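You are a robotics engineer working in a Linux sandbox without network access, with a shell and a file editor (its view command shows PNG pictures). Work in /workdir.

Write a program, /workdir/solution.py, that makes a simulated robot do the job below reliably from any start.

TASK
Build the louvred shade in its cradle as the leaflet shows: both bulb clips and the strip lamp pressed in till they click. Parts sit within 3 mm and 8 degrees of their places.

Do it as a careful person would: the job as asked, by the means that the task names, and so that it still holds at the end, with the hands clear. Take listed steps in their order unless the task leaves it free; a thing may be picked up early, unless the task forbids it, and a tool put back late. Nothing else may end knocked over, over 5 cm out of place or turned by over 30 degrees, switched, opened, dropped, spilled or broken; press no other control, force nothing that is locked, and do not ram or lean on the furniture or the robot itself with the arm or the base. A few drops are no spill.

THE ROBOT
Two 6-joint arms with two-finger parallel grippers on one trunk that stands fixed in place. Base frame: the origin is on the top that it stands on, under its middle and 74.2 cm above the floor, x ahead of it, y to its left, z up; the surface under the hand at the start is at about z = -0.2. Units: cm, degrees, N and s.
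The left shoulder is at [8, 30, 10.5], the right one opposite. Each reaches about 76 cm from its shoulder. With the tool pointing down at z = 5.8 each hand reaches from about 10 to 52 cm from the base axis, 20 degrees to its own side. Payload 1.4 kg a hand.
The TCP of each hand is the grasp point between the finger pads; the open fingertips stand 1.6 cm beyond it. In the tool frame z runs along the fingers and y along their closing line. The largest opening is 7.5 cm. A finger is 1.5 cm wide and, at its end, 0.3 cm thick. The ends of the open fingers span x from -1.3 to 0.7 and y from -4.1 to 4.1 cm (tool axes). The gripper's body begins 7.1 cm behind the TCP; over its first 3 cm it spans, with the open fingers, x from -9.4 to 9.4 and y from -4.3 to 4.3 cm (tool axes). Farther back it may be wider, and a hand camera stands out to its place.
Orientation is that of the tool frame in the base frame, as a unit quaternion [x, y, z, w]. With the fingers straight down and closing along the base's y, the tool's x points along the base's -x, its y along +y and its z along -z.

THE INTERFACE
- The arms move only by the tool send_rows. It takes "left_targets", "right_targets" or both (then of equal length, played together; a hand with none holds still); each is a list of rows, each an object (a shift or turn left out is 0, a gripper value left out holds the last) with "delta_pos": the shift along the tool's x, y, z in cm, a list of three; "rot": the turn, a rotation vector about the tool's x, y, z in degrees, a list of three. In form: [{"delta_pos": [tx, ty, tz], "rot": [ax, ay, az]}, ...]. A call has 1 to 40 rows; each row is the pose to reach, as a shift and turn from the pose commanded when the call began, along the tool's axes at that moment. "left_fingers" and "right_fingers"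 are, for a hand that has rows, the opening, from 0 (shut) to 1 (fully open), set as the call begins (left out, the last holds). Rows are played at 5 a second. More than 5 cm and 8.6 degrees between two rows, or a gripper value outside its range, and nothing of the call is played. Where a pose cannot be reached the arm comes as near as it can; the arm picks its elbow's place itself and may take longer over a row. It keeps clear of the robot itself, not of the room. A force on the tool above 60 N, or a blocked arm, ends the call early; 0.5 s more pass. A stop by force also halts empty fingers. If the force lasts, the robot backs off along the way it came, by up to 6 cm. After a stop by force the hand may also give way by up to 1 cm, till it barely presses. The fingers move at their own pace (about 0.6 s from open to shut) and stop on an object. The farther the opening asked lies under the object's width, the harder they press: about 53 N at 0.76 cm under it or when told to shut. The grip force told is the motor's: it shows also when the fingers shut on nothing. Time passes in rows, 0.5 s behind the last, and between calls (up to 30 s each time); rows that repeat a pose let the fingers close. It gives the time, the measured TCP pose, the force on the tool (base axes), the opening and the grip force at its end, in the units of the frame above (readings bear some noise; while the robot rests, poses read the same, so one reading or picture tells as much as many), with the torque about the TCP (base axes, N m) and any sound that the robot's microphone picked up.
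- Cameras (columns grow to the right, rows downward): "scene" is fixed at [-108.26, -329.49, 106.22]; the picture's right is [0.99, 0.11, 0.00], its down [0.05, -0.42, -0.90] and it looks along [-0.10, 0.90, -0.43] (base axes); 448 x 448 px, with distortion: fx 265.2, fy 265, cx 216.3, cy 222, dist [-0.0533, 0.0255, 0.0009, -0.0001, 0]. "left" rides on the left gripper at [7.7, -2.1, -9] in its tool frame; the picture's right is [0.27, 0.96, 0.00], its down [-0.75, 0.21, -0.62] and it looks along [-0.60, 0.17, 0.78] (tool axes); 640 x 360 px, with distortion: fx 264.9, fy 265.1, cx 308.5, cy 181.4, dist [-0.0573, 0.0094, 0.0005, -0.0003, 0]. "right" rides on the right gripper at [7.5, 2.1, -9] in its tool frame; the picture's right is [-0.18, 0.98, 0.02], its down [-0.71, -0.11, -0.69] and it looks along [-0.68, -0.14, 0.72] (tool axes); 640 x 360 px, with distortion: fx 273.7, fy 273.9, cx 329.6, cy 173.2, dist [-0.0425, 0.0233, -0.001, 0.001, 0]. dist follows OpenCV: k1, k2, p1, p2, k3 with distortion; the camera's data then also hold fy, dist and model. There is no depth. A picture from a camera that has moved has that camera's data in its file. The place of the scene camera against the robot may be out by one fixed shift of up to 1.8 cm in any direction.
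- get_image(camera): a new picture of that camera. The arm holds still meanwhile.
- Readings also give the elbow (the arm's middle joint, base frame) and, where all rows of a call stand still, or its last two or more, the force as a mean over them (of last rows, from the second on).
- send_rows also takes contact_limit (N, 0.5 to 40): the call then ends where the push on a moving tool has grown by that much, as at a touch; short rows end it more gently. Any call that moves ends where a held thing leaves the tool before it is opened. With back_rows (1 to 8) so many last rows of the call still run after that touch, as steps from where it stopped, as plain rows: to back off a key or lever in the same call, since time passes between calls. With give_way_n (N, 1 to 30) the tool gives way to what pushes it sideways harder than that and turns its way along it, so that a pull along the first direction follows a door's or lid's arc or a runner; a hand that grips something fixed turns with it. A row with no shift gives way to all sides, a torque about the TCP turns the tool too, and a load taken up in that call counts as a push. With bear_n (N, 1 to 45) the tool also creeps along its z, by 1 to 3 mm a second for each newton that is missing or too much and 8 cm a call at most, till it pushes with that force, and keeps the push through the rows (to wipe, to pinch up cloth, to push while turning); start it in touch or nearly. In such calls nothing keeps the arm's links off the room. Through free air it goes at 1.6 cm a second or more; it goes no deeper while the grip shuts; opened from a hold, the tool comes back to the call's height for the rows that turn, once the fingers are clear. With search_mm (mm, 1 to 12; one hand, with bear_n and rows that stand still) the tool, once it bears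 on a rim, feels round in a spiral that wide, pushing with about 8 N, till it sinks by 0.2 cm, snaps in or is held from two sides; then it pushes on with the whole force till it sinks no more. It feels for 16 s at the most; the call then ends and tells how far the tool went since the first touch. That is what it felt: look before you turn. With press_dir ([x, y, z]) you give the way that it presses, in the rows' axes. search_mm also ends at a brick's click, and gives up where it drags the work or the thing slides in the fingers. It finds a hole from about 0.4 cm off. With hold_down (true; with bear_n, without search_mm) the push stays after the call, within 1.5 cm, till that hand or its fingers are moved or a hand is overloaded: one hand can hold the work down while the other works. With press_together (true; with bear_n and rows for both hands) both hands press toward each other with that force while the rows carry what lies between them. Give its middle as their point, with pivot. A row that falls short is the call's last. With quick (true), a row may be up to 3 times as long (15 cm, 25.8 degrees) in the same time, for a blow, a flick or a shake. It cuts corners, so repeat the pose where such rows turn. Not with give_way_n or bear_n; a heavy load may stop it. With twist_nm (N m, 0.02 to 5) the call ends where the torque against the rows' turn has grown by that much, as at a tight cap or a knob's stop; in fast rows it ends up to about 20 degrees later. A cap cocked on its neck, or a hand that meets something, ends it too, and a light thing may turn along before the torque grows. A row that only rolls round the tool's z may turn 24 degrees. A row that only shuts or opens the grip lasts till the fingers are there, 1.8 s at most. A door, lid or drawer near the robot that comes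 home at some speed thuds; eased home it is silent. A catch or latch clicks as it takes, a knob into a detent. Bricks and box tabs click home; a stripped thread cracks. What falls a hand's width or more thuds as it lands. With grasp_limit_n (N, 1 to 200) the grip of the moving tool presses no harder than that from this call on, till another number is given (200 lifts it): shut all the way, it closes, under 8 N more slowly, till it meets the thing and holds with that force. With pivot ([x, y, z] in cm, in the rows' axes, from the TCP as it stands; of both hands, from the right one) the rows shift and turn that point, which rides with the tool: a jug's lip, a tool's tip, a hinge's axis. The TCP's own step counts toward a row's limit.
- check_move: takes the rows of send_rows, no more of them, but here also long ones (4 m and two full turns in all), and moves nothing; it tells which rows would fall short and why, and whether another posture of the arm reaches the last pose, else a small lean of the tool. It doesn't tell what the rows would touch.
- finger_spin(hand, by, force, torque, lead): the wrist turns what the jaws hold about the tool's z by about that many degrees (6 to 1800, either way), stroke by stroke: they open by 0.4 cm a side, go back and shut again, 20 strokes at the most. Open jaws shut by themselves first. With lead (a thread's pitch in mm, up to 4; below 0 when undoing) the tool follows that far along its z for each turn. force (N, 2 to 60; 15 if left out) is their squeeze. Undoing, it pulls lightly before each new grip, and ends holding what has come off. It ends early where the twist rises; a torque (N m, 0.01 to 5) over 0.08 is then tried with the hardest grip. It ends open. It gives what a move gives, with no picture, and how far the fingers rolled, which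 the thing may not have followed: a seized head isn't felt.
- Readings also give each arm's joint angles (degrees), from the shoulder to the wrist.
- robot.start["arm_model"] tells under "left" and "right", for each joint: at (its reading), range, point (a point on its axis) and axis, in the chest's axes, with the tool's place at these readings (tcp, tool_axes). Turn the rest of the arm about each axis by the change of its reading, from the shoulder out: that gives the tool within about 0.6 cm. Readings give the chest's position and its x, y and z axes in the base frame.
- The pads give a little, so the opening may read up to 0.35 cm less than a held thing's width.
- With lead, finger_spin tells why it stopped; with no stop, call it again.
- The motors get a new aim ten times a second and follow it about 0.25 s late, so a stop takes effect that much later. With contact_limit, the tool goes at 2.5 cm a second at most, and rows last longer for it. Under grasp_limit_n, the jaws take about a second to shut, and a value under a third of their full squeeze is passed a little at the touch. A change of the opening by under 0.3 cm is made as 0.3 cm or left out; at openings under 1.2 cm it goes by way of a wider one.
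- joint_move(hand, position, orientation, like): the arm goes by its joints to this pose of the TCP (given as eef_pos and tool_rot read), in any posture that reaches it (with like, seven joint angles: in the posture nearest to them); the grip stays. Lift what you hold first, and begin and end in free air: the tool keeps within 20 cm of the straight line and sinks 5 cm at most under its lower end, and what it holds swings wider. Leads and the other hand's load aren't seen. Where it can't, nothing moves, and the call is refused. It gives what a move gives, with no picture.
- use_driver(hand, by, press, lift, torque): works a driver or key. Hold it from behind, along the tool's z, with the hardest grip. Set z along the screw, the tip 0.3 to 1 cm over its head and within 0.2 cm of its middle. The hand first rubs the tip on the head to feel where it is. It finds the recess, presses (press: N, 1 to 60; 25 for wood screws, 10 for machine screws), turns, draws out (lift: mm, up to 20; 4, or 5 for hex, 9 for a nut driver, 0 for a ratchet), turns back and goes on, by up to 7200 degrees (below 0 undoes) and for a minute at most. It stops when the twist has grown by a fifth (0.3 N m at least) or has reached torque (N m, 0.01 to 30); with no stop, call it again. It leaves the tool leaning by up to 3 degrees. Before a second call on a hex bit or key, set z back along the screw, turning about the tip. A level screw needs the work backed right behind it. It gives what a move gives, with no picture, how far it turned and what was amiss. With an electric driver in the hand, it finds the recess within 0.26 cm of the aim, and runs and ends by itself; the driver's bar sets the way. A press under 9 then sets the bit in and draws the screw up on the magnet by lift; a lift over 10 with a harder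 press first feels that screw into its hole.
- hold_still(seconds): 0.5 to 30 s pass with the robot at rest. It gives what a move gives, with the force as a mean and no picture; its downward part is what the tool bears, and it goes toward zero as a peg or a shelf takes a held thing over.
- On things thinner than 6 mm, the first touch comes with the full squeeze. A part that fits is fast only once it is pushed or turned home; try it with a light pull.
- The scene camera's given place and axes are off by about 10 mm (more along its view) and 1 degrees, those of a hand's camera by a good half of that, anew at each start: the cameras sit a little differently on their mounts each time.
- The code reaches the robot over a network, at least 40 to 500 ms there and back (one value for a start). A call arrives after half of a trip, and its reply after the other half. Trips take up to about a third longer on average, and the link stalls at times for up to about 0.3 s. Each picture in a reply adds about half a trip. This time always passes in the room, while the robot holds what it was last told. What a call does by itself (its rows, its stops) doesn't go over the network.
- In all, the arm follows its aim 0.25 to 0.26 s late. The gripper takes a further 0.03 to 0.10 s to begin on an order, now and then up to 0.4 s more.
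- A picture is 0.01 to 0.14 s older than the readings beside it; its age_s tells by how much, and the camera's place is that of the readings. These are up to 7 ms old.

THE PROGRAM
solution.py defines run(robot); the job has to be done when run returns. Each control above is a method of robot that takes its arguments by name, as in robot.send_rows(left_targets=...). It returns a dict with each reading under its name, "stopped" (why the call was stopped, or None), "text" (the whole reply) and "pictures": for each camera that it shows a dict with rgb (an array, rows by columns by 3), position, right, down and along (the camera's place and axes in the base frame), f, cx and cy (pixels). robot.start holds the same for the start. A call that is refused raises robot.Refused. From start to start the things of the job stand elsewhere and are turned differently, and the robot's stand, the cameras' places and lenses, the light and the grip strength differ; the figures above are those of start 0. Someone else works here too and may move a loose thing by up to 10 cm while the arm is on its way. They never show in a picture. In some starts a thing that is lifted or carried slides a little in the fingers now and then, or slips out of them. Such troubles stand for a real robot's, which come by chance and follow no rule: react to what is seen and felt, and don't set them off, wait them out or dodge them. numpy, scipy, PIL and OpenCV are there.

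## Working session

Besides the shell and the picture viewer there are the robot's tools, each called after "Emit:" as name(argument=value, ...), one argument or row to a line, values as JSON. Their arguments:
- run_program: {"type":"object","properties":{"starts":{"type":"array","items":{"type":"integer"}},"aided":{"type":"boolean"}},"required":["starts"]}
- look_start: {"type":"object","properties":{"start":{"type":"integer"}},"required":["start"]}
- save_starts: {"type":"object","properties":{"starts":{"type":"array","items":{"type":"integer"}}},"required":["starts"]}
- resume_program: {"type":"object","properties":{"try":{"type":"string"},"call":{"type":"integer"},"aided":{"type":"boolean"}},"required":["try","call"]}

Start 0 reads:
clock: 0.0
left_eef_pos: [39.59, 29.26, 11.34]
left_tool_rot: [-0.003, 1.0, -0.008, -0.006]
left_wrist_force: [0.1, -0.3, -0.7]
left_ft_torque: [0.02, -0.01, -0.02]
left_finger_gap: 7.49
left_grip_force: 0.1
left_joint angles: [0.7, 24.9, 0.0, 77.0, 78.9, 89.1, 1.0]
left_elbow: [19.1, 29.79, 34.5]
right_eef_pos: [39.91, -29.38, 12.1]
right_tool_rot: [0.004, 1.0, 0.006, -0.009]
right_wrist_force: [0.3, 1.4, -1.0]
right_ft_torque: [-0.02, -0.04, -0.02]
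right_finger_gap: 7.49
right_grip_force: 0.0
right_joint angles: [0.6, 25.9, 0.0, 73.7, 81.3, 89.3, 1.0]
right_elbow: [19.5, -29.89, 34.2]
chest position: [0.01, -0.0, 10.5]
chest axes: [[1.0, 0.0, 0.0], [0.0, 1.0, 0.0], [0.0, 0.0, 1.0]]
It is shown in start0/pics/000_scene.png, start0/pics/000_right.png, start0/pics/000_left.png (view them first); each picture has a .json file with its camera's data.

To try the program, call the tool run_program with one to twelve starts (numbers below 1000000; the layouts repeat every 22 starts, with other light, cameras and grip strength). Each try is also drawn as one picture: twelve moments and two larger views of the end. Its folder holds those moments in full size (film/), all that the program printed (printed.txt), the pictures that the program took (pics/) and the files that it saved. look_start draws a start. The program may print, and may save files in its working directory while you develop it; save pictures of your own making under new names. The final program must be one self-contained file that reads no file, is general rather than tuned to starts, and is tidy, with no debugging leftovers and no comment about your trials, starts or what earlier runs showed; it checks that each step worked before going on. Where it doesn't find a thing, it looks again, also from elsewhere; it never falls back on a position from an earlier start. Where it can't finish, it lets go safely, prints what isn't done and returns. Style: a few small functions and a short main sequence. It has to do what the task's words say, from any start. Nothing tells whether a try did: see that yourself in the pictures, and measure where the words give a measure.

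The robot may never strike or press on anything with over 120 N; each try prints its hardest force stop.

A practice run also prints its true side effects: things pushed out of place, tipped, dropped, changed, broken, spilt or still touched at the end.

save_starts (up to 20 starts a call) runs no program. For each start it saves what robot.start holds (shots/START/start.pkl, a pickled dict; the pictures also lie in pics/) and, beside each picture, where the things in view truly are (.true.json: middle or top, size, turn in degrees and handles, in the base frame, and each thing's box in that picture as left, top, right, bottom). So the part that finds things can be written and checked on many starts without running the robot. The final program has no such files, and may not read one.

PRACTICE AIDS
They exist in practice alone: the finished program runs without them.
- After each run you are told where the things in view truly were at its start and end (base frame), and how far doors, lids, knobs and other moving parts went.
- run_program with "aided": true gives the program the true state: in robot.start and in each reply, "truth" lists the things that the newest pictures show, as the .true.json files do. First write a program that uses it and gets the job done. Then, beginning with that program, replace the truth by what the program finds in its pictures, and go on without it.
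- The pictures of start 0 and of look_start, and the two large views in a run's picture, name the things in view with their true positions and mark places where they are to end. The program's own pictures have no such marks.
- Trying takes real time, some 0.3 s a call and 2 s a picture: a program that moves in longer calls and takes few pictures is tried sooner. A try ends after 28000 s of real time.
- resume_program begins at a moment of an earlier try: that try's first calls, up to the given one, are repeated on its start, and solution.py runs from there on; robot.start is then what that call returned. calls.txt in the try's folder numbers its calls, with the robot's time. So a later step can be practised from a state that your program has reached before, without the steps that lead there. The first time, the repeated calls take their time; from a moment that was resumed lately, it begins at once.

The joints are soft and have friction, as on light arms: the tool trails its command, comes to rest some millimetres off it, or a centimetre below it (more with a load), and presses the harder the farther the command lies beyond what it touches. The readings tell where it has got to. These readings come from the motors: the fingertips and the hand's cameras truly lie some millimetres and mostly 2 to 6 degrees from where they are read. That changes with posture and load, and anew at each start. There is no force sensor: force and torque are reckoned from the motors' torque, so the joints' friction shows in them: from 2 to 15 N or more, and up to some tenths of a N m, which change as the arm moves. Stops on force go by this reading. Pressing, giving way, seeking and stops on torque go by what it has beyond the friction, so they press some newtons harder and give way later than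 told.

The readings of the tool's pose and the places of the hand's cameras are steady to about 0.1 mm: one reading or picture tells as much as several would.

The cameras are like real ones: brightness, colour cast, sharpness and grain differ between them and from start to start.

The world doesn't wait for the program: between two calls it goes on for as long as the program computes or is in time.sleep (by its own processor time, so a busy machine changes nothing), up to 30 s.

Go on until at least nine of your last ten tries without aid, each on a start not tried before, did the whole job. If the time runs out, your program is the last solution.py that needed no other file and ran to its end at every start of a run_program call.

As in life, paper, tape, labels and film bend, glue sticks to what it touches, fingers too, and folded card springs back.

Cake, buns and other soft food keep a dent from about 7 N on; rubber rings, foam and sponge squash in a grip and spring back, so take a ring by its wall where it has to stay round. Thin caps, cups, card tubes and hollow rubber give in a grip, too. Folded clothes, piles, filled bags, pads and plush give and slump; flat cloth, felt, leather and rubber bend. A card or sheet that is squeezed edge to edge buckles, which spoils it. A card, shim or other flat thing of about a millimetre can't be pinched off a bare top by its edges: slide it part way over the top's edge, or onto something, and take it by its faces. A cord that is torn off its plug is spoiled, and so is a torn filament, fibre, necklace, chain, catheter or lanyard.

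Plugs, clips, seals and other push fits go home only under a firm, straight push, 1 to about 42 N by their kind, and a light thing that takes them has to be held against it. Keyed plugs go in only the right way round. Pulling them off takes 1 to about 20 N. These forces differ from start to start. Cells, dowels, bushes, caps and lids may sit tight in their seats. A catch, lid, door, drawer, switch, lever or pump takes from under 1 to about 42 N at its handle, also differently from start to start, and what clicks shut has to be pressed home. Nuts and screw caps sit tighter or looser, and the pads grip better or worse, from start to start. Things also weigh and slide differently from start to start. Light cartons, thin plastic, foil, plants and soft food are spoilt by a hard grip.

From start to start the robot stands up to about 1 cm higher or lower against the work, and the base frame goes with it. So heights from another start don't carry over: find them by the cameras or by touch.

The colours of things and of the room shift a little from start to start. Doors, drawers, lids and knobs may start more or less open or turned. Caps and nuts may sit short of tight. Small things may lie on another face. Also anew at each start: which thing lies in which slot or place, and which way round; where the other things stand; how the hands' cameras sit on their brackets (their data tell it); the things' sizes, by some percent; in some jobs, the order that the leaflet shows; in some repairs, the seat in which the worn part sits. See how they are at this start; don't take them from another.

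```bash
cd /workdir && ls -laR . | head -50 && cat start0/pics/*.json
```

```text
.:
total 16
drwxr-xr-x  4 agent agent 4096 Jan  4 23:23 .
drwxr-xr-x 22 root  root  4096 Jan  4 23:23 ..
drwxr-xr-x  2 agent agent 4096 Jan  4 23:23 pics
drwxr-xr-x  3 agent agent 4096 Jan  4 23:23 start0

./pics:
total 8
drwxr-xr-x 2 agent agent 4096 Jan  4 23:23 .
drwxr-xr-x 4 agent agent 4096 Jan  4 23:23 ..

./start0:
total 12
drwxr-xr-x 3 agent agent 4096 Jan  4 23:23 .
drwxr-xr-x 4 agent agent 4096 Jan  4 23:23 ..
drwxr-xr-x 2 agent agent 4096 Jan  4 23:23 pics

./start0/pics:
total 876
drwxr-xr-x 2 agent agent   4096 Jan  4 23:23 .
drwxr-xr-x 3 agent agent   4096 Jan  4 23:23 ..
-rw-r--r-- 1 agent agent    271 Jan  1  1970 000_left.json
-rw-r--r-- 1 agent agent 277861 Jan  1  1970 000_left.png
-rw-r--r-- 1 agent agent    275 Jan  1  1970 000_right.json
-rw-r--r-- 1 agent agent 334961 Jan  1  1970 000_right.png
-rw-r--r-- 1 agent agent    278 Jan  1  1970 000_scene.json
-rw-r--r-- 1 agent agent 259871 Jan  1  1970 000_scene.png
{"position": [32.06, 27.15, 20.36], "right": [-0.27, 0.9627, -0.0118], "down": [0.7588, 0.2203, 0.6129], "along": [0.5928, 0.1565, -0.79], "f": 264.9, "cx": 308.5, "cy": 181.4, "fy": 265.1, "dist": [-0.0573, 0.0094, 0.0005, -0.0003, 0], "model": "radial", "age_s": 0.034}{"position": [32.46, -27.21, 21.22], "right": [0.1868, 0.9823, -0.0132], "down": [0.7236, -0.1286, 0.6781], "along": [0.6644, -0.1363, -0.7348], "f": 273.7, "cx": 329.6, "cy": 173.2, "fy": 273.9, "dist": [-0.0425, 0.0233, -0.001, 0.001, 0], "model": "radial", "age_s": 0.028}{"position": [-108.26, -329.49, 106.22], "right": [0.9942, 0.1079, 0.0], "down": [0.0459, -0.4232, -0.9049], "along": [-0.0976, 0.8996, -0.4257], "f": 265.2, "cx": 216.3, "cy": 222.0, "fy": 265.0, "dist": [-0.0533, 0.0255, 0.0009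, -0.0001, 0], "model": "radial", "age_s": 0.113}
```

View /workdir/start0/pics/000_scene.png

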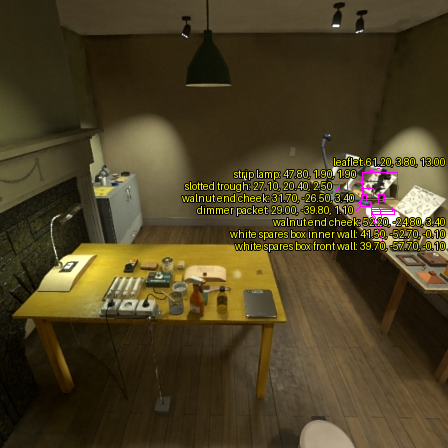

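View /workdir/start0/pics/000_right.png

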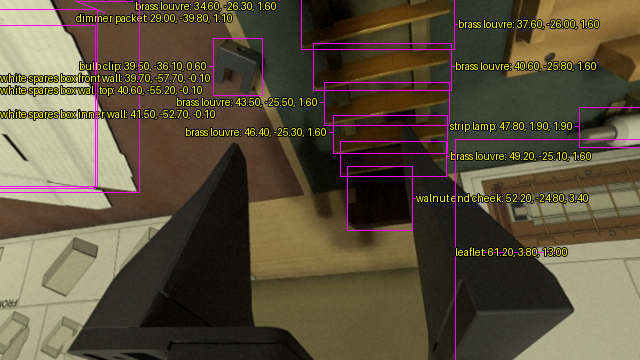

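View /workdir/start0/pics/000_left.png

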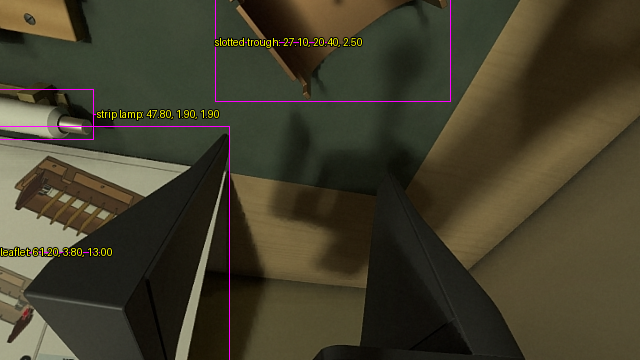

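Emit:
save_starts(
  starts=[0,1,2,3,4,5,6,7,8,9,10,11,12,13,14,15,16,17,18,19],
)

```text
shots/0: start.pkl, pics/000_scene.true.json, pics/000_right.true.json, pics/000_left.true.json
shots/1: start.pkl, pics/000_scene.true.json, pics/000_right.true.json, pics/000_left.true.json
shots/2: start.pkl, pics/000_scene.true.json, pics/000_right.true.json, pics/000_left.true.json
shots/3: start.pkl, pics/000_scene.true.json, pics/000_right.true.json, pics/000_left.true.json
shots/4: start.pkl, pics/000_scene.true.json, pics/000_right.true.json, pics/000_left.true.json
shots/5: start.pkl, pics/000_scene.true.json, pics/000_right.true.json, pics/000_left.true.json
shots/6: start.pkl, pics/000_scene.true.json, pics/000_right.true.json, pics/000_left.true.json
shots/7: start.pkl, pics/000_scene.true.json, pics/000_right.true.json, pics/000_left.true.json
shots/8: start.pkl, pics/000_scene.true.json, pics/000_right.true.json, pics/000_left.true.json
shots/9: start.pkl, pics/000_scene.true.json, pics/000_right.true.json, pics/000_left.true.json
shots/10: start.pkl, pics/000_scene.true.json, pics/000_right.true.json, pics/000_left.true.json
shots/11: start.pkl, pics/000_scene.true.json, pics/000_right.true.json, pics/000_left.true.json
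shots/12: start.pkl, 
shots/13: start.pkl, pics/000_scene.true.json, pics/000_right.true.json, pics/000_left.true.json
shots/14: start.pkl, pics/000_scene.true.json, pics/000_right.true.json, pics/000_left.true.json
shots/15: start.pkl, pics/000_scene.true.json, pics/000_right.true.json, pics/000_left.true.json
shots/16: start.pkl, pics/000_scene.true.json, pics/000_right.true.json, pics/000_left.true.json
shots/17: start.pkl, pics/000_scene.true.json, pics/000_right.true.json, pics/000_left.true.json
shots/18: start.pkl, pics/000_scene.true.json, pics/000_right.true.json, pics/000_left.true.json
shots/19: start.pkl, pics/000_scene.true.json, pics/000_right.true.json, pics/000_left.true.json
```

Emit:
look_start(
  start=1,
)

```text
clock: 0.0
left_eef_pos: [39.68, 29.34, 11.29]
left_tool_rot: [-0.004, 1.0, -0.007, -0.007]
left_wrist_force: [-0.6, 0.3, 0.2]
left_ft_torque: [-0.04, -0.01, -0.02]
left_finger_gap: 7.5
left_grip_force: 0.1
left_joint angles: [0.6, 25.2, 0.0, 76.6, 79.0, 89.2, 0.9]
left_elbow: [19.19, 29.89, 34.4]
right_eef_pos: [39.85, -29.51, 12.11]
right_tool_rot: [-0.005, 1.0, 0.005, -0.009]
right_wrist_force: [-0.2, 0.4, -1.1]
right_ft_torque: [0.01, -0.04, 0.03]
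right_finger_gap: 7.5
right_grip_force: 0.0
right_joint angles: [0.6, 25.9, 0.0, 73.8, 81.4, 89.4, 0.0]
right_elbow: [19.5, -29.9, 34.31]
chest position: [-0.01, -0.02, 10.5]
chest axes: [[1.0, 0.0, 0.0], [0.0, 1.0, 0.0], [0.0, 0.0, 1.0]]
pictures: runs/002_start1/pics/000_scene.png, runs/002_start1/pics/000_right.png, runs/002_start1/pics/000_left.png
```

```bash
cd /workdir && ls -R shots/0 shots/12; for f in shots/0/pics/*.true.json; do echo $f; cat $f; echo; done; python3 -c "
import pickle
d=pickle.load(open('shots/0/start.pkl','rb'))
for k,v in d.items():
    if k!='pictures': print(k, v)
print({k:list(v.keys()) for k,v in d['pictures'].items()})
"; nproc; free -g; python3 -c "import cv2, scipy, numpy; print(cv2.__version__, scipy.__version__, numpy.__version__)"; pip list 2>/dev/null
```

```text
shots/0:
pics
start.pkl

shots/0/pics:
000_left.json
000_left.png
000_left.true.json
000_right.json
000_right.png
000_right.true.json
000_scene.json
000_scene.png
000_scene.true.json

shots/12:
pics
start.pkl

shots/12/pics:
000_left.json
000_left.png
000_right.json
000_right.png
000_scene.json
000_scene.png
shots/0/pics/000_left.true.json
{"time_s": 0.0, "things": [{"name": "slotted trough", "centre": [27.1, 20.4, 2.5], "size": [27.3, 8.2, 5.5], "yaw": 53.0, "tilt": 0, "foot_top_z": [-0.2, 5.2], "box": [215, -15, 450, 101]}, {"name": "brass louvre", "centre": [34.6, -26.3, 1.6], "size": [0.2, 9.2, 2.8], "yaw": 5.0, "tilt": 3, "foot_top_z": [0.1, 3.0]}, {"name": "brass louvre", "centre": [37.6, -26.0, 1.6], "size": [0.2, 9.2, 2.8], "yaw": 5.0, "tilt": 3, "foot_top_z": [0.1, 3.0]}, {"name": "brass louvre", "centre": [40.6, -25.8, 1.6], "size": [0.2, 9.2, 2.8], "yaw": 5.0, "tilt": 3, "foot_top_z": [0.1, 3.0]}, {"name": "brass louvre", "centre": [43.5, -25.5, 1.6], "size":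 [0.2, 9.2, 2.8], "yaw": 5.0, "tilt": 3, "foot_top_z": [0.1, 3.0]}, {"name": "brass louvre", "centre": [46.4, -25.3, 1.6], "size": [0.2, 9.2, 2.8], "yaw": 5.0, "tilt": 3, "foot_top_z": [0.1, 3.0]}, {"name": "brass louvre", "centre": [49.2, -25.1, 1.6], "size": [0.2, 9.2, 2.8], "yaw": 5.0, "tilt": 3, "foot_top_z": [0.1, 3.0]}, {"name": "walnut end cheek", "centre": [31.7, -26.5, 3.4], "size": [0.8, 9.2, 6.4], "yaw": 5.0, "tilt": 0, "foot_top_z": [0.1, 6.6]}, {"name": "walnut end cheek", "centre": [52.2, -24.8, 3.4], "size": [0.8, 9.2, 6.4], "yaw": 5.0, "tilt": 0, "foot_top_z": [0.1, 6.6]}, {"name": "bulb clip", "centre": [39.5, -36.1, 0.6], "size": [1.8, 2.7, 2.8], "yaw": 39.0, "tilt": 90, "foot_top_z": [-0.2, 1.5]}, {"name": "strip lamp", "centre": [47.8, 1.9, 1.9], "size": [22.7, 2.4, 2.4], "yaw": -85.0, "tilt": 5, "foot_top_z": [0.6, 3.3], "box": [-29, 89, 93, 139]}, {"name": "dimmer packet", "centre": [29.0, -39.8, 1.1], "size": [9.3, 4.5, 2.8], "yaw": -47.0, "tilt": 0, "foot_top_z": [-0.2, 2.5]}, {"name": "white spares box inner wall", "centre": [41.5, -52.7, -0.1], "handles": [[42.1, -51.3, -0.1]], "moves": "turns", "axis": [0.93, -0.36, 0.0], "pivot": [40.7, -54.9, -0.1], "now": 0.0, "shut_open": [90.0, 0.0]}, {"name": "white spares box wall top", "centre": [40.6, -55.2, -0.1], "moves": "turns", "axis": [0.93, -0.36, 0.0], "pivot": [40.5, -55.5, -0.1], "now": 0.0, "shut_open": [90.0, 0.0]}, {"name": "white spares box front wall", "centre": [39.7, -57.7, -0.1], "moves": "turns", "axis": [0.93, -0.36, 0.0], "pivot": [38.8, -59.9, -0.1], "now": -0.0, "shut_open": [90.0, 0.0]}, {"name": "leaflet", "centre": [61.2, 3.8, 13.0], "size": [42.0, 19.3, 26.5], "yaw": -85.0, "tilt": 0, "foot_top_z": [-0.2, 26.3], "box": [-29, 126, 229, 379]}]}
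shots/0/pics/000_right.true.json
{"time_s": 0.0, "things": [{"name": "slotted trough", "centre": [27.1, 20.4, 2.5], "size": [27.3, 8.2, 5.5], "yaw": 53.0, "tilt": 0, "foot_top_z": [-0.2, 5.2]}, {"name": "brass louvre", "centre": [34.6, -26.3, 1.6], "size": [0.2, 9.2, 2.8], "yaw": 5.0, "tilt": 3, "foot_top_z": [0.1, 3.0], "box": [283, -17, 308, -10]}, {"name": "brass louvre", "centre": [37.6, -26.0, 1.6], "size": [0.2, 9.2, 2.8], "yaw": 5.0, "tilt": 3, "foot_top_z": [0.1, 3.0], "box": [301, -4, 454, 49]}, {"name": "brass louvre", "centre": [40.6, -25.8, 1.6], "size": [0.2, 9.2, 2.8], "yaw": 5.0, "tilt": 3, "foot_top_z": [0.1, 3.0], "box": [313, 43, 451, 90]}, {"name": "brass louvre", "centre": [43.5, -25.5, 1.6], "size": [0.2, 9.2, 2.8], "yaw": 5.0, "tilt": 3, "foot_top_z": [0.1, 3.0], "box": [324, 82, 449, 125]}, {"name": "brass louvre", "centre": [46.4, -25.3, 1.6], "size": [0.2, 9.2, 2.8], "yaw": 5.0, "tilt": 3, "foot_top_z": [0.1, 3.0], "box": [333, 115, 447, 153]}, {"name": "brass louvre", "centre": [49.2, -25.1, 1.6], "size": [0.2, 9.2, 2.8], "yaw": 5.0, "tilt": 3, "foot_top_z": [0.1, 3.0], "box": [340, 141, 446, 176]}, {"name": "walnut end cheek", "centre": [31.7, -26.5, 3.4], "size": [0.8, 9.2, 6.4], "yaw": 5.0, "tilt": 0, "foot_top_z": [0.1, 6.6]}, {"name": "walnut end cheek", "centre": [52.2, -24.8, 3.4], "size": [0.8, 9.2, 6.4], "yaw": 5.0, "tilt": 0, "foot_top_z": [0.1, 6.6], "box": [347, 166, 412, 230]}, {"name": "bulb clip", "centre": [39.5, -36.1, 0.6], "size": [1.8, 2.7, 2.8], "yaw": 39.0, "tilt": 90, "foot_top_z": [-0.2, 1.5], "box": [213, 38, 262, 95]}, {"name": "strip lamp", "centre": [47.8, 1.9, 1.9], "size": [22.7, 2.4, 2.4], "yaw": -85.0, "tilt": 5, "foot_top_z": [0.6, 3.3], "box": [579, 107, 672, 147]}, {"name": "dimmer packet", "centre": [29.0, -39.8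, 1.1], "size": [9.3, 4.5, 2.8], "yaw": -47.0, "tilt": 0, "foot_top_z": [-0.2, 2.5], "box": [76, -17, 132, 1]}, {"name": "white spares box inner wall", "centre": [41.5, -52.7, -0.1], "handles": [[42.1, -51.3, -0.1]], "moves": "turns", "axis": [0.93, -0.36, 0.0], "pivot": [40.7, -54.9, -0.1], "now": 0.0, "shut_open": [90.0, 0.0], "box": [-17, -22, 139, 192]}, {"name": "white spares box wall top", "centre": [40.6, -55.2, -0.1], "moves": "turns", "axis": [0.93, -0.36, 0.0], "pivot": [40.5, -55.5, -0.1], "now": 0.0, "shut_open": [90.0, 0.0], "box": [-15, 9, 97, 186]}, {"name": "white spares box front wall", "centre": [39.7, -57.7, -0.1], "moves": "turns", "axis": [0.93, -0.36, 0.0], "pivot": [38.8, -59.9, -0.1], "now": -0.0, "shut_open": [90.0, 0.0], "box": [-14, 25, 95, 188]}, {"name": "leaflet", "centre": [61.2, 3.8, 13.0], "size": [42.0, 19.3, 26.5], "yaw": -85.0, "tilt": 0, "foot_top_z": [-0.2, 26.3], "box": [455, 139, 678, 368]}]}
shots/0/pics/000_scene.true.json
{"time_s": 0.0, "things": [{"name": "slotted trough", "centre": [27.1, 20.4, 2.5], "size": [27.3, 8.2, 5.5], "yaw": 53.0, "tilt": 0, "foot_top_z": [-0.2, 5.2], "box": [339, 181, 347, 191]}, {"name": "brass louvre", "centre": [34.6, -26.3, 1.6], "size": [0.2, 9.2, 2.8], "yaw": 5.0, "tilt": 3, "foot_top_z": [0.1, 3.0]}, {"name": "brass louvre", "centre": [37.6, -26.0, 1.6], "size": [0.2, 9.2, 2.8], "yaw": 5.0, "tilt": 3, "foot_top_z": [0.1, 3.0]}, {"name": "brass louvre", "centre": [40.6, -25.8, 1.6], "size": [0.2, 9.2, 2.8], "yaw": 5.0, "tilt": 3, "foot_top_z": [0.1, 3.0]}, {"name": "brass louvre", "centre": [43.5, -25.5, 1.6], "size": [0.2, 9.2, 2.8], "yaw": 5.0, "tilt": 3, "foot_top_z": [0.1, 3.0]}, {"name": "brass louvre", "centre": [46.4, -25.3, 1.6], "size": [0.2, 9.2, 2.8], "yaw": 5.0, "tilt": 3, "foot_top_z":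 [0.1, 3.0]}, {"name": "brass louvre", "centre": [49.2, -25.1, 1.6], "size": [0.2, 9.2, 2.8], "yaw": 5.0, "tilt": 3, "foot_top_z": [0.1, 3.0]}, {"name": "walnut end cheek", "centre": [31.7, -26.5, 3.4], "size": [0.8, 9.2, 6.4], "yaw": 5.0, "tilt": 0, "foot_top_z": [0.1, 6.6], "box": [361, 194, 366, 201]}, {"name": "walnut end cheek", "centre": [52.2, -24.8, 3.4], "size": [0.8, 9.2, 6.4], "yaw": 5.0, "tilt": 0, "foot_top_z": [0.1, 6.6], "box": [378, 194, 384, 201]}, {"name": "bulb clip", "centre": [39.5, -36.1, 0.6], "size": [1.8, 2.7, 2.8], "yaw": 39.0, "tilt": 90, "foot_top_z": [-0.2, 1.5]}, {"name": "strip lamp", "centre": [47.8, 1.9, 1.9], "size": [22.7, 2.4, 2.4], "yaw": -85.0, "tilt": 5, "foot_top_z": [0.6, 3.3], "box": [363, 188, 373, 195]}, {"name": "dimmer packet", "centre": [29.0, -39.8, 1.1], "size": [9.3, 4.5, 2.8], "yaw": -47.0, "tilt": 0, "foot_top_z": [-0.2, 2.5], "box": [360, 201, 370, 206]}, {"name": "white spares box inner wall", "centre": [41.5, -52.7, -0.1], "handles": [[42.1, -51.3, -0.1]], "moves": "turns", "axis": [0.93, -0.36, 0.0], "pivot": [40.7, -54.9, -0.1], "now": 0.0, "shut_open": [90.0, 0.0], "box": [371, 207, 392, 211]}, {"name": "white spares box wall top", "centre": [40.6, -55.2, -0.1], "moves": "turns", "axis": [0.93, -0.36, 0.0], "pivot": [40.5, -55.5, -0.1], "now": 0.0, "shut_open": [90.0, 0.0]}, {"name": "white spares box front wall", "centre": [39.7, -57.7, -0.1], "moves": "turns", "axis": [0.93, -0.36, 0.0], "pivot": [38.8, -59.9, -0.1], "now": -0.0, "shut_open": [90.0, 0.0], "box": [371, 209, 394, 214]}, {"name": "leaflet", "centre": [61.2, 3.8, 13.0], "size": [42.0, 19.3, 26.5], "yaw": -85.0, "tilt": 0, "foot_top_z": [-0.2, 26.3], "box": [362, 172, 397, 199]}]}
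stopped None
text clock: 0.0
left_eef_pos: [39.59, 29.26, 11.34]
left_tool_rot: [-0.003, 1.0, -0.008, -0.006]
left_wrist_force: [0.1, -0.3, -0.7]
left_ft_torque: [0.02, -0.01, -0.02]
left_finger_gap: 7.49
left_grip_force: 0.1
left_joint angles: [0.7, 24.9, 0.0, 77.0, 78.9, 89.1, 1.0]
left_elbow: [19.1, 29.79, 34.5]
right_eef_pos: [39.91, -29.38, 12.1]
right_tool_rot: [0.004, 1.0, 0.006, -0.009]
right_wrist_force: [0.3, 1.4, -1.0]
right_ft_torque: [-0.02, -0.04, -0.02]
right_finger_gap: 7.49
right_grip_force: 0.0
right_joint angles: [0.6, 25.9, 0.0, 73.7, 81.3, 89.3, 1.0]
right_elbow: [19.5, -29.89, 34.2]
chest position: [0.01, -0.0, 10.5]
chest axes: [[1.0, 0.0, 0.0], [0.0, 1.0, 0.0], [0.0, 0.0, 1.0]]
clock 0.0
left_eef_pos [39.59, 29.26, 11.34]
left_tool_rot [-0.003, 1.0, -0.008, -0.006]
left_wrist_force [0.1, -0.3, -0.7]
left_ft_torque [0.02, -0.01, -0.02]
left_finger_gap 7.49
left_grip_force 0.1
left_joint angles [0.7, 24.9, 0.0, 77.0, 78.9, 89.1, 1.0]
left_elbow [19.1, 29.79, 34.5]
right_eef_pos [39.91, -29.38, 12.1]
right_tool_rot [0.004, 1.0, 0.006, -0.009]
right_wrist_force [0.3, 1.4, -1.0]
right_ft_torque [-0.02, -0.04, -0.02]
right_finger_gap 7.49
right_grip_force 0.0
right_joint angles [0.6, 25.9, 0.0, 73.7, 81.3, 89.3, 1.0]
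right_elbow [19.5, -29.89, 34.2]
chest position [0.01, -0.0, 10.5]
chest axes [[1.0, 0.0, 0.0], [0.0, 1.0, 0.0], [0.0, 0.0, 1.0]]
arm_model {'left': {'at': [0.7, 24.87, 0.0, 76.97, 78.89, 89.14, 0.96], 'range': [[-148.0, 173.0], [-88.0, 118.0], [0.0, 0.0], [2.0, 175.0], [-88.0, 88.0], [2.0, 178.0], [-118.0, 118.0]], 'point': [[6.0, 30.0, -4.09], [8.0, 29.97, 0.0], [8.0, 29.97, 0.0], [19.1, 29.84, 23.96], [44.31, 29.53, 24.8], [48.17, 29.48, 17.35], [44.17, 29.48, 13.87]], 'axis': [[0.0, 0.0, -1.0], [0.0123, 0.9999, 0.0], [0.0, 0.0, 0.0], [0.0123, 0.9999, 0.0], [0.0123, 0.9999, 0.0], [0.9998, -0.0123, -0.0127], [0.0129, 0.0149, 0.9998]], 'slides': [False, False, False, False, False, False, False], 'tcp': [39.6, 29.26, 0.83], 'tool_axes': [[-0.9999, -0.0044, 0.013], [-0.0046, 0.9999, -0.0149], [-0.0129, -0.0149, -0.9998]]}, 'right': {'at': [0.58, 25.94, 0.0, 73.69, 81.32, 89.27, 1.03], 'range': [[-148.0, 173.0], [-88.0, 118.0], [0.0, 0.0], [2.0, 175.0], [-88.0, 88.0], [2.0, 178.0], [-118.0, 118.0]], 'point': [[6.0, -30.0, -4.09], [8.0, -29.98, 0.0], [8.0, -29.98, 0.0], [19.55, -29.86, 23.74], [44.71, -29.61, 25.56], [48.53, -29.57, 18.09], [44.52, -29.57, 14.63]], 'axis': [[0.0, 0.0, 1.0], [-0.01, 1.0, 0.0], [0.0, 0.0, 0.0], [-0.01, 1.0, 0.0], [-0.01, 1.0, 0.0], [-0.9998, -0.01, 0.0167], [-0.0168, 0.0125, -0.9998]], 'slides': [False, False, False, False, False, False, False], 'tcp': [39.9, -29.37, 1.61], 'tool_axes': [[-0.9998, 0.008, 0.0169], [0.0082, 0.9999, 0.0124], [-0.0168, 0.0125, -0.9998]]}}
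{'scene': ['position', 'right', 'down', 'along', 'f', 'cx', 'cy', 'fy', 'dist', 'model', 'age_s', 'rgb'], 'right': ['position', 'right', 'down', 'along', 'f', 'cx', 'cy', 'fy', 'dist', 'model', 'age_s', 'rgb'], 'left': ['position', 'right', 'down', 'along', 'f', 'cx', 'cy', 'fy', 'dist', 'model', 'age_s', 'rgb']}
2
               total        used        free      shared  buff/cache   available
Mem:               3           0           3           0           0           3
Swap:              0           0           0
4.12.0 1.16.1 2.3.5
```

View /workdir/runs/002_start1/pics/000_scene.png

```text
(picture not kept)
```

View /workdir/runs/002_start1/pics/000_right.png

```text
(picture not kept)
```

View /workdir/runs/002_start1/pics/000_left.png

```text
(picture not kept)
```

```bash
cd /workdir && python3 -c "
import json,glob
for s in range(20):
    try: d=json.load(open(f'shots/{s}/pics/000_left.true.json'))
    except: print(s,'none'); continue
    print('==',s)
    for t in d['things']:
        if t['name'].startswith('white'): continue
        print('  ',t['name'][:14].ljust(14),t.get('centre'),t.get('size'),t.get('yaw'),t.get('tilt'),t.get('foot_top_z'))
" | awk '/louvre/{n++; if(n>1) next} /==/{n=0} {print}' | head -170
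```

```text
== 0
   slotted trough [27.1, 20.4, 2.5] [27.3, 8.2, 5.5] 53.0 0 [-0.2, 5.2]
   brass louvre   [34.6, -26.3, 1.6] [0.2, 9.2, 2.8] 5.0 3 [0.1, 3.0]
   walnut end che [31.7, -26.5, 3.4] [0.8, 9.2, 6.4] 5.0 0 [0.1, 6.6]
   walnut end che [52.2, -24.8, 3.4] [0.8, 9.2, 6.4] 5.0 0 [0.1, 6.6]
   bulb clip      [39.5, -36.1, 0.6] [1.8, 2.7, 2.8] 39.0 90 [-0.2, 1.5]
   strip lamp     [47.8, 1.9, 1.9] [22.7, 2.4, 2.4] -85.0 5 [0.6, 3.3]
   dimmer packet  [29.0, -39.8, 1.1] [9.3, 4.5, 2.8] -47.0 0 [-0.2, 2.5]
   leaflet        [61.2, 3.8, 13.0] [42.0, 19.3, 26.5] -85.0 0 [-0.2, 26.3]
== 1
   slotted trough [28.6, 21.9, 2.1] [26.0, 7.8, 5.2] -160.0 0 [-0.5, 4.7]
   brass louvre   [36.6, -26.2, 1.2] [0.2, 8.7, 2.7] 6.0 3 [-0.2, 2.5]
   walnut end che [33.7, -26.5, 2.9] [0.7, 8.7, 6.1] 6.0 0 [-0.2, 6.0]
   walnut end che [53.1, -24.4, 2.9] [0.7, 8.7, 6.1] 6.0 0 [-0.2, 6.0]
   strip lamp     [48.6, 2.3, 1.6] [21.6, 2.3, 2.3] -84.0 5 [0.3, 2.8]
   dimmer packet  [31.3, -38.8, 0.8] [10.2, 4.9, 2.8] -37.0 0 [-0.5, 2.2]
   leaflet        [62.6, 3.3, 12.7] [42.0, 19.3, 26.5] -82.0 0 [-0.5, 26.0]
== 2
   slotted trough [36.4, 24.3, 1.7] [26.2, 7.9, 5.2] 151.0 0 [-1.0, 4.3]
   reflector stri [16.6, -1.7, -0.3] [23.2, 4.6, 1.3] 84.0 0 [-1.0, 0.3]
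   brass louvre   [35.4, -28.7, 0.8] [0.2, 8.8, 2.7] 1.0 3 [-0.6, 2.1]
   walnut end che [32.6, -28.7, 2.5] [0.7, 8.8, 6.2] 1.0 0 [-0.6, 5.6]
   walnut end che [52.3, -28.4, 2.5] [0.7, 8.8, 6.2] 1.0 0 [-0.6, 5.6]
   strip lamp     [50.2, -1.5, 1.1] [21.7, 2.3, 2.3] -89.0 5 [-0.1, 2.4]
   dimmer packet  [34.5, -42.6, 1.3] [9.6, 4.6, 2.7] -12.0 90 [-1.0, 3.6]
== 3
   slotted trough [25.4, 30.0, 2.7] [27.9, 8.4, 5.6] 93.0 0 [-0.1, 5.5]
   brass louvre   [33.3, -29.9, 1.7] [0.2, 9.4, 2.9] 2.0 3 [0.3, 3.2]
   walnut end che [27.2, -30.1, 3.6] [0.8, 9.4, 6.6] 2.0 0 [0.3, 6.8]
   walnut end che [48.1, -29.3, 3.6] [0.8, 9.4, 6.6] 2.0 0 [0.3, 6.8]
   bulb clip      [36.2, -39.5, 0.8] [1.8, 2.8, 2.9] 60.0 90 [-0.1, 1.7]
   strip lamp     [44.6, -2.4, 2.1] [23.1, 2.5, 2.5] -88.0 5 [0.8, 3.5]
   dimmer packet  [23.6, -42.1, 1.3] [9.4, 4.5, 2.8] -20.0 180 [-0.1, 2.7]
   leaflet        [59.1, -1.8, 13.1] [42.0, 19.3, 26.5] -87.0 0 [-0.1, 26.4]
== 4
   slotted trough [23.7, 25.2, 2.9] [29.4, 8.8, 5.9] 94.0 0 [-0.1, 5.8]
   brass louvre   [35.2, -29.2, 1.9] [0.2, 9.9, 3.0] 3.0 3 [0.3, 3.4]
   walnut end che [32.1, -29.4, 3.8] [0.8, 9.9, 6.9] 3.0 0 [0.3, 7.3]
   walnut end che [54.1, -28.1, 3.8] [0.8, 9.9, 6.9] 3.0 0 [0.3, 7.3]
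   strip lamp     [45.4, 3.6, 1.2] [24.3, 2.6, 2.6] -83.0 9 [-0.3, 2.7]
   dimmer packet  [38.5, -43.9, 1.3] [9.7, 4.6, 2.7] -9.0 0 [-0.1, 2.6]
   leaflet        [64.0, 2.1, 13.2] [42.0, 19.3, 26.5] -87.0 0 [-0.1, 26.5]
== 5
   slotted trough [40.6, 21.7, 2.7] [28.7, 8.6, 5.7] -172.0 0 [-0.2, 5.6]
   brass louvre   [35.0, -34.3, 1.7] [0.2, 9.6, 3.0] -5.0 3 [0.2, 3.2]
   walnut end che [28.8, -33.8, 3.6] [0.8, 9.6, 6.8] -5.0 0 [0.3, 7.0]
   walnut end che [50.2, -35.6, 3.6] [0.8, 9.6, 6.8] -5.0 0 [0.3, 7.0]
   bulb clip      [41.8, -44.1, 0.8] [1.8, 2.9, 3.0] 133.0 90 [-0.2, 1.7]
   strip lamp     [49.7, -8.4, 2.1] [23.8, 2.6, 2.6] -95.0 5 [0.8, 3.5]
   dimmer packet  [27.1, -45.2, 1.3] [9.9, 4.8, 2.8] 7.0 0 [-0.2, 2.7]
   leaflet        [63.5, -9.5, 13.1] [42.0, 19.3, 26.5] -95.0 0 [-0.2, 26.4]
== 6
   slotted trough [28.0, 25.2, 2.7] [30.3, 9.1, 6.1] 8.0 0 [-0.4, 5.7]
   reflector stri [18.9, -4.2, 0.4] [26.8, 5.3, 1.5] 118.0 0 [-0.4, 1.1]
   brass louvre   [34.7, -24.5, 1.6] [0.2, 10.2, 3.1] 7.0 3 [0.1, 3.2]
   walnut end che [31.6, -24.9, 3.6] [0.9, 10.2, 7.1] 7.0 0 [0.1, 7.2]
   walnut end che [54.2, -22.2, 3.6] [0.9, 10.2, 7.1] 7.0 0 [0.1, 7.2]
   strip lamp     [47.4, 7.0, 2.0] [25.1, 2.7, 2.7] -83.0 4 [0.4, 3.6]
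   dimmer packet  [41.0, -42.0, 1.1] [9.5, 4.6, 2.8] -37.0 0 [-0.4, 2.5]
   leaflet        [61.5, 5.8, 12.9] [42.0, 19.3, 26.5] -83.0 0 [-0.4, 26.2]
== 7
   slotted trough [33.5, 23.7, 2.3] [26.6, 8.0, 5.3] -52.0 0 [-0.4, 4.9]
   brass louvre   [33.3, -30.3, 1.4] [0.2, 8.9, 2.8] -2.0 3 [0.0, 2.7]
   walnut end che [30.6, -30.3, 3.1] [0.8, 8.9, 6.3] -2.0 0 [0.0, 6.3]
   walnut end che [50.5, -30.8, 3.1] [0.8, 8.9, 6.3] -2.0 0 [0.0, 6.3]
   bulb clip      [45.9, -19.4, 0.5] [1.7, 2.7, 2.8] 55.0 90 [-0.4, 1.3]
   strip lamp     [49.3, -3.8, 1.7] [22.0, 2.4, 2.4] -92.0 5 [0.5, 3.0]
   dimmer packet  [30.8, -42.3, 1.1] [10.1, 4.9, 3.0] -40.0 0 [-0.4, 2.6]
== 8
   slotted trough [33.8, 19.8, 2.3] [28.5, 8.6, 5.7] -139.0 0 [-0.6, 5.1]
   reflector stri [19.4, -2.1, 0.1] [25.3, 5.0, 1.4] -175.0 0 [-0.6, 0.8]
   brass louvre   [33.9, -29.0, 1.3] [0.2, 9.6, 3.0] 0.0 3 [-0.2, 2.8]
   walnut end che [30.9, -29.0, 3.2] [0.8, 9.6, 6.7] 0.0 0 [-0.1, 6.6]
   walnut end che [52.3, -29.1, 3.2] [0.8, 9.6, 6.7] 0.0 0 [-0.1, 6.6]
   bulb clip      [17.6, -26.4, 0.4] [1.8, 2.9, 3.0] 66.0 90 [-0.6, 1.3]
   bulb clip      [45.9, -3.2, 0.4] [1.8, 2.9, 3.0] -135.0 90 [-0.6, 1.3]
   strip lamp     [49.8, -2.1, 1.7] [23.6, 2.5, 2.5] -90.0 5 [0.4, 3.1]
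   dimmer packet  [36.5, -43.4, 0.8] [10.6, 5.1, 2.7] -47.0 180 [-0.6, 2.2]
== 9
   slotted trough [27.3, 28.7, 2.1] [28.9, 8.7, 5.8] -175.0 0 [-0.8, 5.0]
   reflector stri [14.0, 5.4, -0.1] [25.6, 5.1, 1.4] -82.0 0 [-0.8, 0.6]
   brass louvre   [31.5, -28.3, 1.1] [0.2, 9.7, 3.0] 4.0 3 [-0.4, 2.6]
   walnut end che [28.5, -28.5, 3.0] [0.8, 9.7, 6.8] 4.0 0 [-0.4, 6.4]
   walnut end che [50.1, -27.0, 3.0] [0.8, 9.7, 6.8] 4.0 0 [-0.4, 6.4]
   strip lamp     [45.4, -0.3, 1.5] [23.9, 2.6, 2.6] -86.0 5 [0.1, 2.9]
   dimmer packet  [34.9, -43.6, 0.5] [10.6, 5.1, 2.6] -2.0 0 [-0.8, 1.8]
   leaflet        [59.0, 0.9, 12.5] [42.0, 19.3, 26.5] -85.0 0 [-0.8, 25.7]
== 10
   slotted trough [38.7, 25.8, 2.9] [29.3, 8.8, 5.9] 10.0 0 [0.0, 5.8]
   reflector stri [15.1, -5.9, 0.7] [25.9, 5.1, 1.4] 96.0 0 [0.0, 1.4]
   brass louvre   [34.5, -31.3, 1.9] [0.2, 9.8, 3.0] 1.0 3 [0.4, 3.4]
   walnut end che [31.4, -31.3, 3.8] [0.8, 9.8, 6.9] 1.0 0 [0.4, 7.3]
   walnut end che [53.4, -30.9, 3.8] [0.8, 9.8, 6.9] 1.0 0 [0.4, 7.3]
   bulb clip      [44.7, -24.2, 0.9] [1.9, 2.9, 3.0] 169.0 90 [0.0, 1.8]
   strip lamp     [49.9, -3.9, 2.3] [24.2, 2.6, 2.6] -89.0 5 [0.9, 3.7]
   dimmer packet  [28.2, -50.5, 1.4] [10.6, 5.1, 2.9] -19.0 0 [0.0, 2.9]
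   leaflet        [64.1, -3.2, 13.2] [42.0, 19.3, 26.5] -87.0 0 [0.0, 26.5]
== 11
   slotted trough [31.6, 22.9, 2.7] [27.9, 8.4, 5.6] 28.0 0 [-0.1, 5.5]
   brass louvre   [31.8, -32.3, 1.8] [0.2, 9.4, 2.9] -6.0 3 [0.3, 3.2]
   walnut end che [28.9, -32.0, 3.6] [0.8, 9.4, 6.6] -6.0 0 [0.3, 6.9]
   walnut end che [49.7, -34.1, 3.6] [0.8, 9.4, 6.6] -6.0 0 [0.3, 6.9]
   bulb clip      [44.7, -23.0, 0.8] [1.8, 2.8, 2.9] 98.0 90 [-0.1, 1.7]
   strip lamp     [49.3, 13.8, 1.2] [23.1, 2.5, 2.5] 90.0 0 [-0.1, 2.4]
   dimmer packet  [31.8, -52.1, 1.3] [9.3, 4.5, 2.6] -10.0 0 [-0.1, 2.6]
   leaflet        [64.5, -6.9, 13.2] [42.0, 19.3, 26.5] -95.0 0 [-0.1, 26.5]
12 none
== 13
   slotted trough [26.5, 30.2, 2.3] [26.7, 8.0, 5.3] 94.0 0 [-0.4, 4.9]
   brass louvre   [35.2, -26.2, 1.3] [0.2, 9.0, 2.8] 5.0 3 [0.0, 2.7]
   walnut end che [52.4, -24.5, 3.1] [0.8, 9.0, 6.3] 5.0 0 [0.0, 6.3]
   bulb clip      [46.4, -13.0, 0.4] [1.7, 2.7, 2.8] 122.0 90 [-0.4, 1.3]
   strip lamp     [47.9, 2.2, 1.7] [22.1, 2.4, 2.4] -85.0 5 [0.4, 3.0]
   dimmer packet  [27.6, -43.2, 5.0] [10.8, 5.2, 2.8] -59.0 90 [-0.4, 10.4]
   leaflet        [61.6, 3.5, 12.8] [42.0, 19.3, 26.5] -85.0 0 [-0.4, 26.1]
== 14
   slotted trough [32.6, 66.0, 2.0] [29.4, 8.8, 5.9] 174.0 0 [-1.0, 4.9]
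   reflector stri [31.7, 44.4, -0.3] [26.0, 5.1, 1.4] 89.0 0 [-1.0, 0.5]
   brass louvre   [37.8, 9.4, 1.0] [0.2, 9.9, 3.0] -5.0 3 [-0.6, 2.5]
   walnut end che [31.4, 10.0, 2.9] [0.8, 9.9, 6.9] -5.0 0 [-0.5, 6.4]
   walnut end che [53.4, 8.1, 2.9] [0.8, 9.9, 6.9] -5.0 0 [-0.5, 6.4]
   strip lamp     [52.8, 35.3, 1.4] [24.3, 2.6, 2.6] -95.0 5 [0.0, 2.8]
== 15
   slotted trough [34.5, 24.4, 2.5] [29.3, 8.8, 5.9] 97.0 0 [-0.4, 5.4]
   reflector stri [18.2, 1.4, 0.3] [26.0, 5.1, 1.4] -97.0 0 [-0.4, 1.0]
   brass louvre   [32.3, -32.3, 1.5] [0.2, 9.8, 3.0] -3.0 3 [0.0, 3.0]
   walnut end che [22.8, -31.8, 3.4] [0.8, 9.8, 6.9] -3.0 0 [0.0, 6.9]
   walnut end che [44.8, -32.9, 3.4] [0.8, 9.8, 6.9] -3.0 0 [0.0, 6.9]
   strip lamp     [42.9, -5.7, 1.9] [24.3, 2.6, 2.6] -93.0 5 [0.5, 3.3]
   dimmer packet  [27.0, -45.3, 1.0] [10.1, 4.8, 2.8] 21.0 0 [-0.4, 2.4]
   leaflet        [56.9, -5.2, 12.8] [42.0, 19.3, 26.5] -92.0 0 [-0.4, 26.1]
== 16
   slotted trough [30.2, 26.2, 2.1] [27.6, 8.3, 5.5] 71.0 0 [-0.7, 4.9]
   reflector stri [18.7, -5.9, 0.0] [24.5, 4.8, 1.3] -47.0 0 [-0.7, 0.7]
   brass louvre   [34.4, -29.2, 1.2] [0.2, 9.3, 2.9] 2.0 3 [-0.3, 2.6]
   walnut end che [31.3, -27.8, 3.0] [0.8, 9.3, 6.5] 3.0 0 [-0.3, 6.2]
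   walnut end che [52.1, -28.5, 3.0] [0.8, 9.3, 6.5] 2.0 0 [-0.3, 6.2]
   strip lamp     [48.7, -1.6, 1.5] [22.9, 2.5, 2.5] -88.0 5 [0.2, 2.9]
   dimmer packet  [36.1, -43.8, 0.7] [10.6, 5.1, 2.8] -42.0 0 [-0.7, 2.1]
== 17
   slotted trough [40.1, 29.0, 2.3] [29.4, 8.8, 5.9] 68.0 0 [-0.7, 5.2]
   brass louvre   [33.0, -30.0, 1.3] [0.2, 9.9, 3.0] 0.0 3 [-0.3, 2.8]
   walnut end che [30.0, -30.0, 3.2] [0.8, 9.9, 6.9] 0.0 0 [-0.3, 6.7]
   walnut end che [52.0, -30.1, 3.2] [0.8, 9.9, 6.9] 0.0 0 [-0.3, 6.7]
   bulb clip      [46.6, -20.0, 0.3] [1.9, 2.9, 3.0] 123.0 90 [-0.7, 1.2]
   strip lamp     [49.2, -3.1, 1.7] [24.4, 2.6, 2.6] -90.0 5 [0.3, 3.1]
   dimmer packet  [33.8, -43.9, 0.7] [10.5, 5.1, 2.8] -136.0 180 [-0.7, 2.1]
   leaflet        [63.0, -3.1, 12.6] [42.0, 19.3, 26.5] -90.0 0 [-0.7, 25.9]
== 18
   slotted trough [33.0, 18.6, 2.3] [28.3, 8.5, 5.7] -5.0 0 [-0.5, 5.1]
   reflector stri [18.5, -6.7, 0.2] [25.1, 5.0, 1.4] 68.0 0 [-0.5, 0.9]
   brass louvre   [32.5, -31.6, 1.3] [0.2, 9.5, 2.9] -3.0 3 [-0.1, 2.8]
   walnut end che [29.5, -31.4, 3.2] [0.8, 9.5, 6.7] -3.0 0 [-0.1, 6.6]
   walnut end che [50.7, -32.7, 3.2] [0.8, 9.5, 6.7] -3.0 0 [-0.1, 6.6]
   bulb clip      [40.2, -42.1, 0.4] [1.8, 2.8, 2.9] 43.0 90 [-0.5, 1.3]
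   strip lamp     [49.6, -5.6, 1.7] [23.5, 2.5, 2.5] -93.0 5 [0.4, 3.1]
   dimmer packet  [31.3, -47.2, 0.9] [9.3, 4.5, 2.9] -52.0 0 [-0.5, 2.4]
   leaflet        [62.5, -5.7, 12.7] [42.0, 19.3, 26.5] -93.0 0 [-0.5, 26.0]
== 19
   slotted trough [29.9, 22.5, 2.0] [28.3, 8.5, 5.7] 2.0 0 [-0.8, 4.9]
   brass louvre   [35.8, -28.4, 1.1] [0.2, 9.5, 2.9] 3.0 3 [-0.4, 2.5]
   walnut end che [32.8, -28.5, 2.9] [0.8, 9.5, 6.7] 3.0 0 [-0.4, 6.3]
   walnut end che [54.0, -27.6, 2.9] [0.8, 9.5, 6.7] 3.0 0 [-0.4, 6.3]
   bulb clip      [49.5, -17.8, 0.1] [1.8, 2.8, 2.9] 158.0 90 [-0.8, 1.0]
   strip lamp     [50.3, -0.7, 1.5] [23.4, 2.5, 2.5] -87.0 5 [0.1, 2.8]
   dimmer packet  [34.8, -42.6, 0.6] [10.5, 5.0, 2.7] 25.0 0 [-0.8, 1.9]
```

```bash
cd /workdir && python3 -c "
from PIL import Image
ims=[]
W=Image.new('RGB',(1280,360*4))
for i,s in enumerate([2,3,4,12]):
    for j,c in enumerate(['left','right']):
        W.paste(Image.open(f'shots/{s}/pics/000_{c}.png').rotate(180),(j*640,i*360))
W.save('pics/m.png')
"
```

```text
(no output)
```

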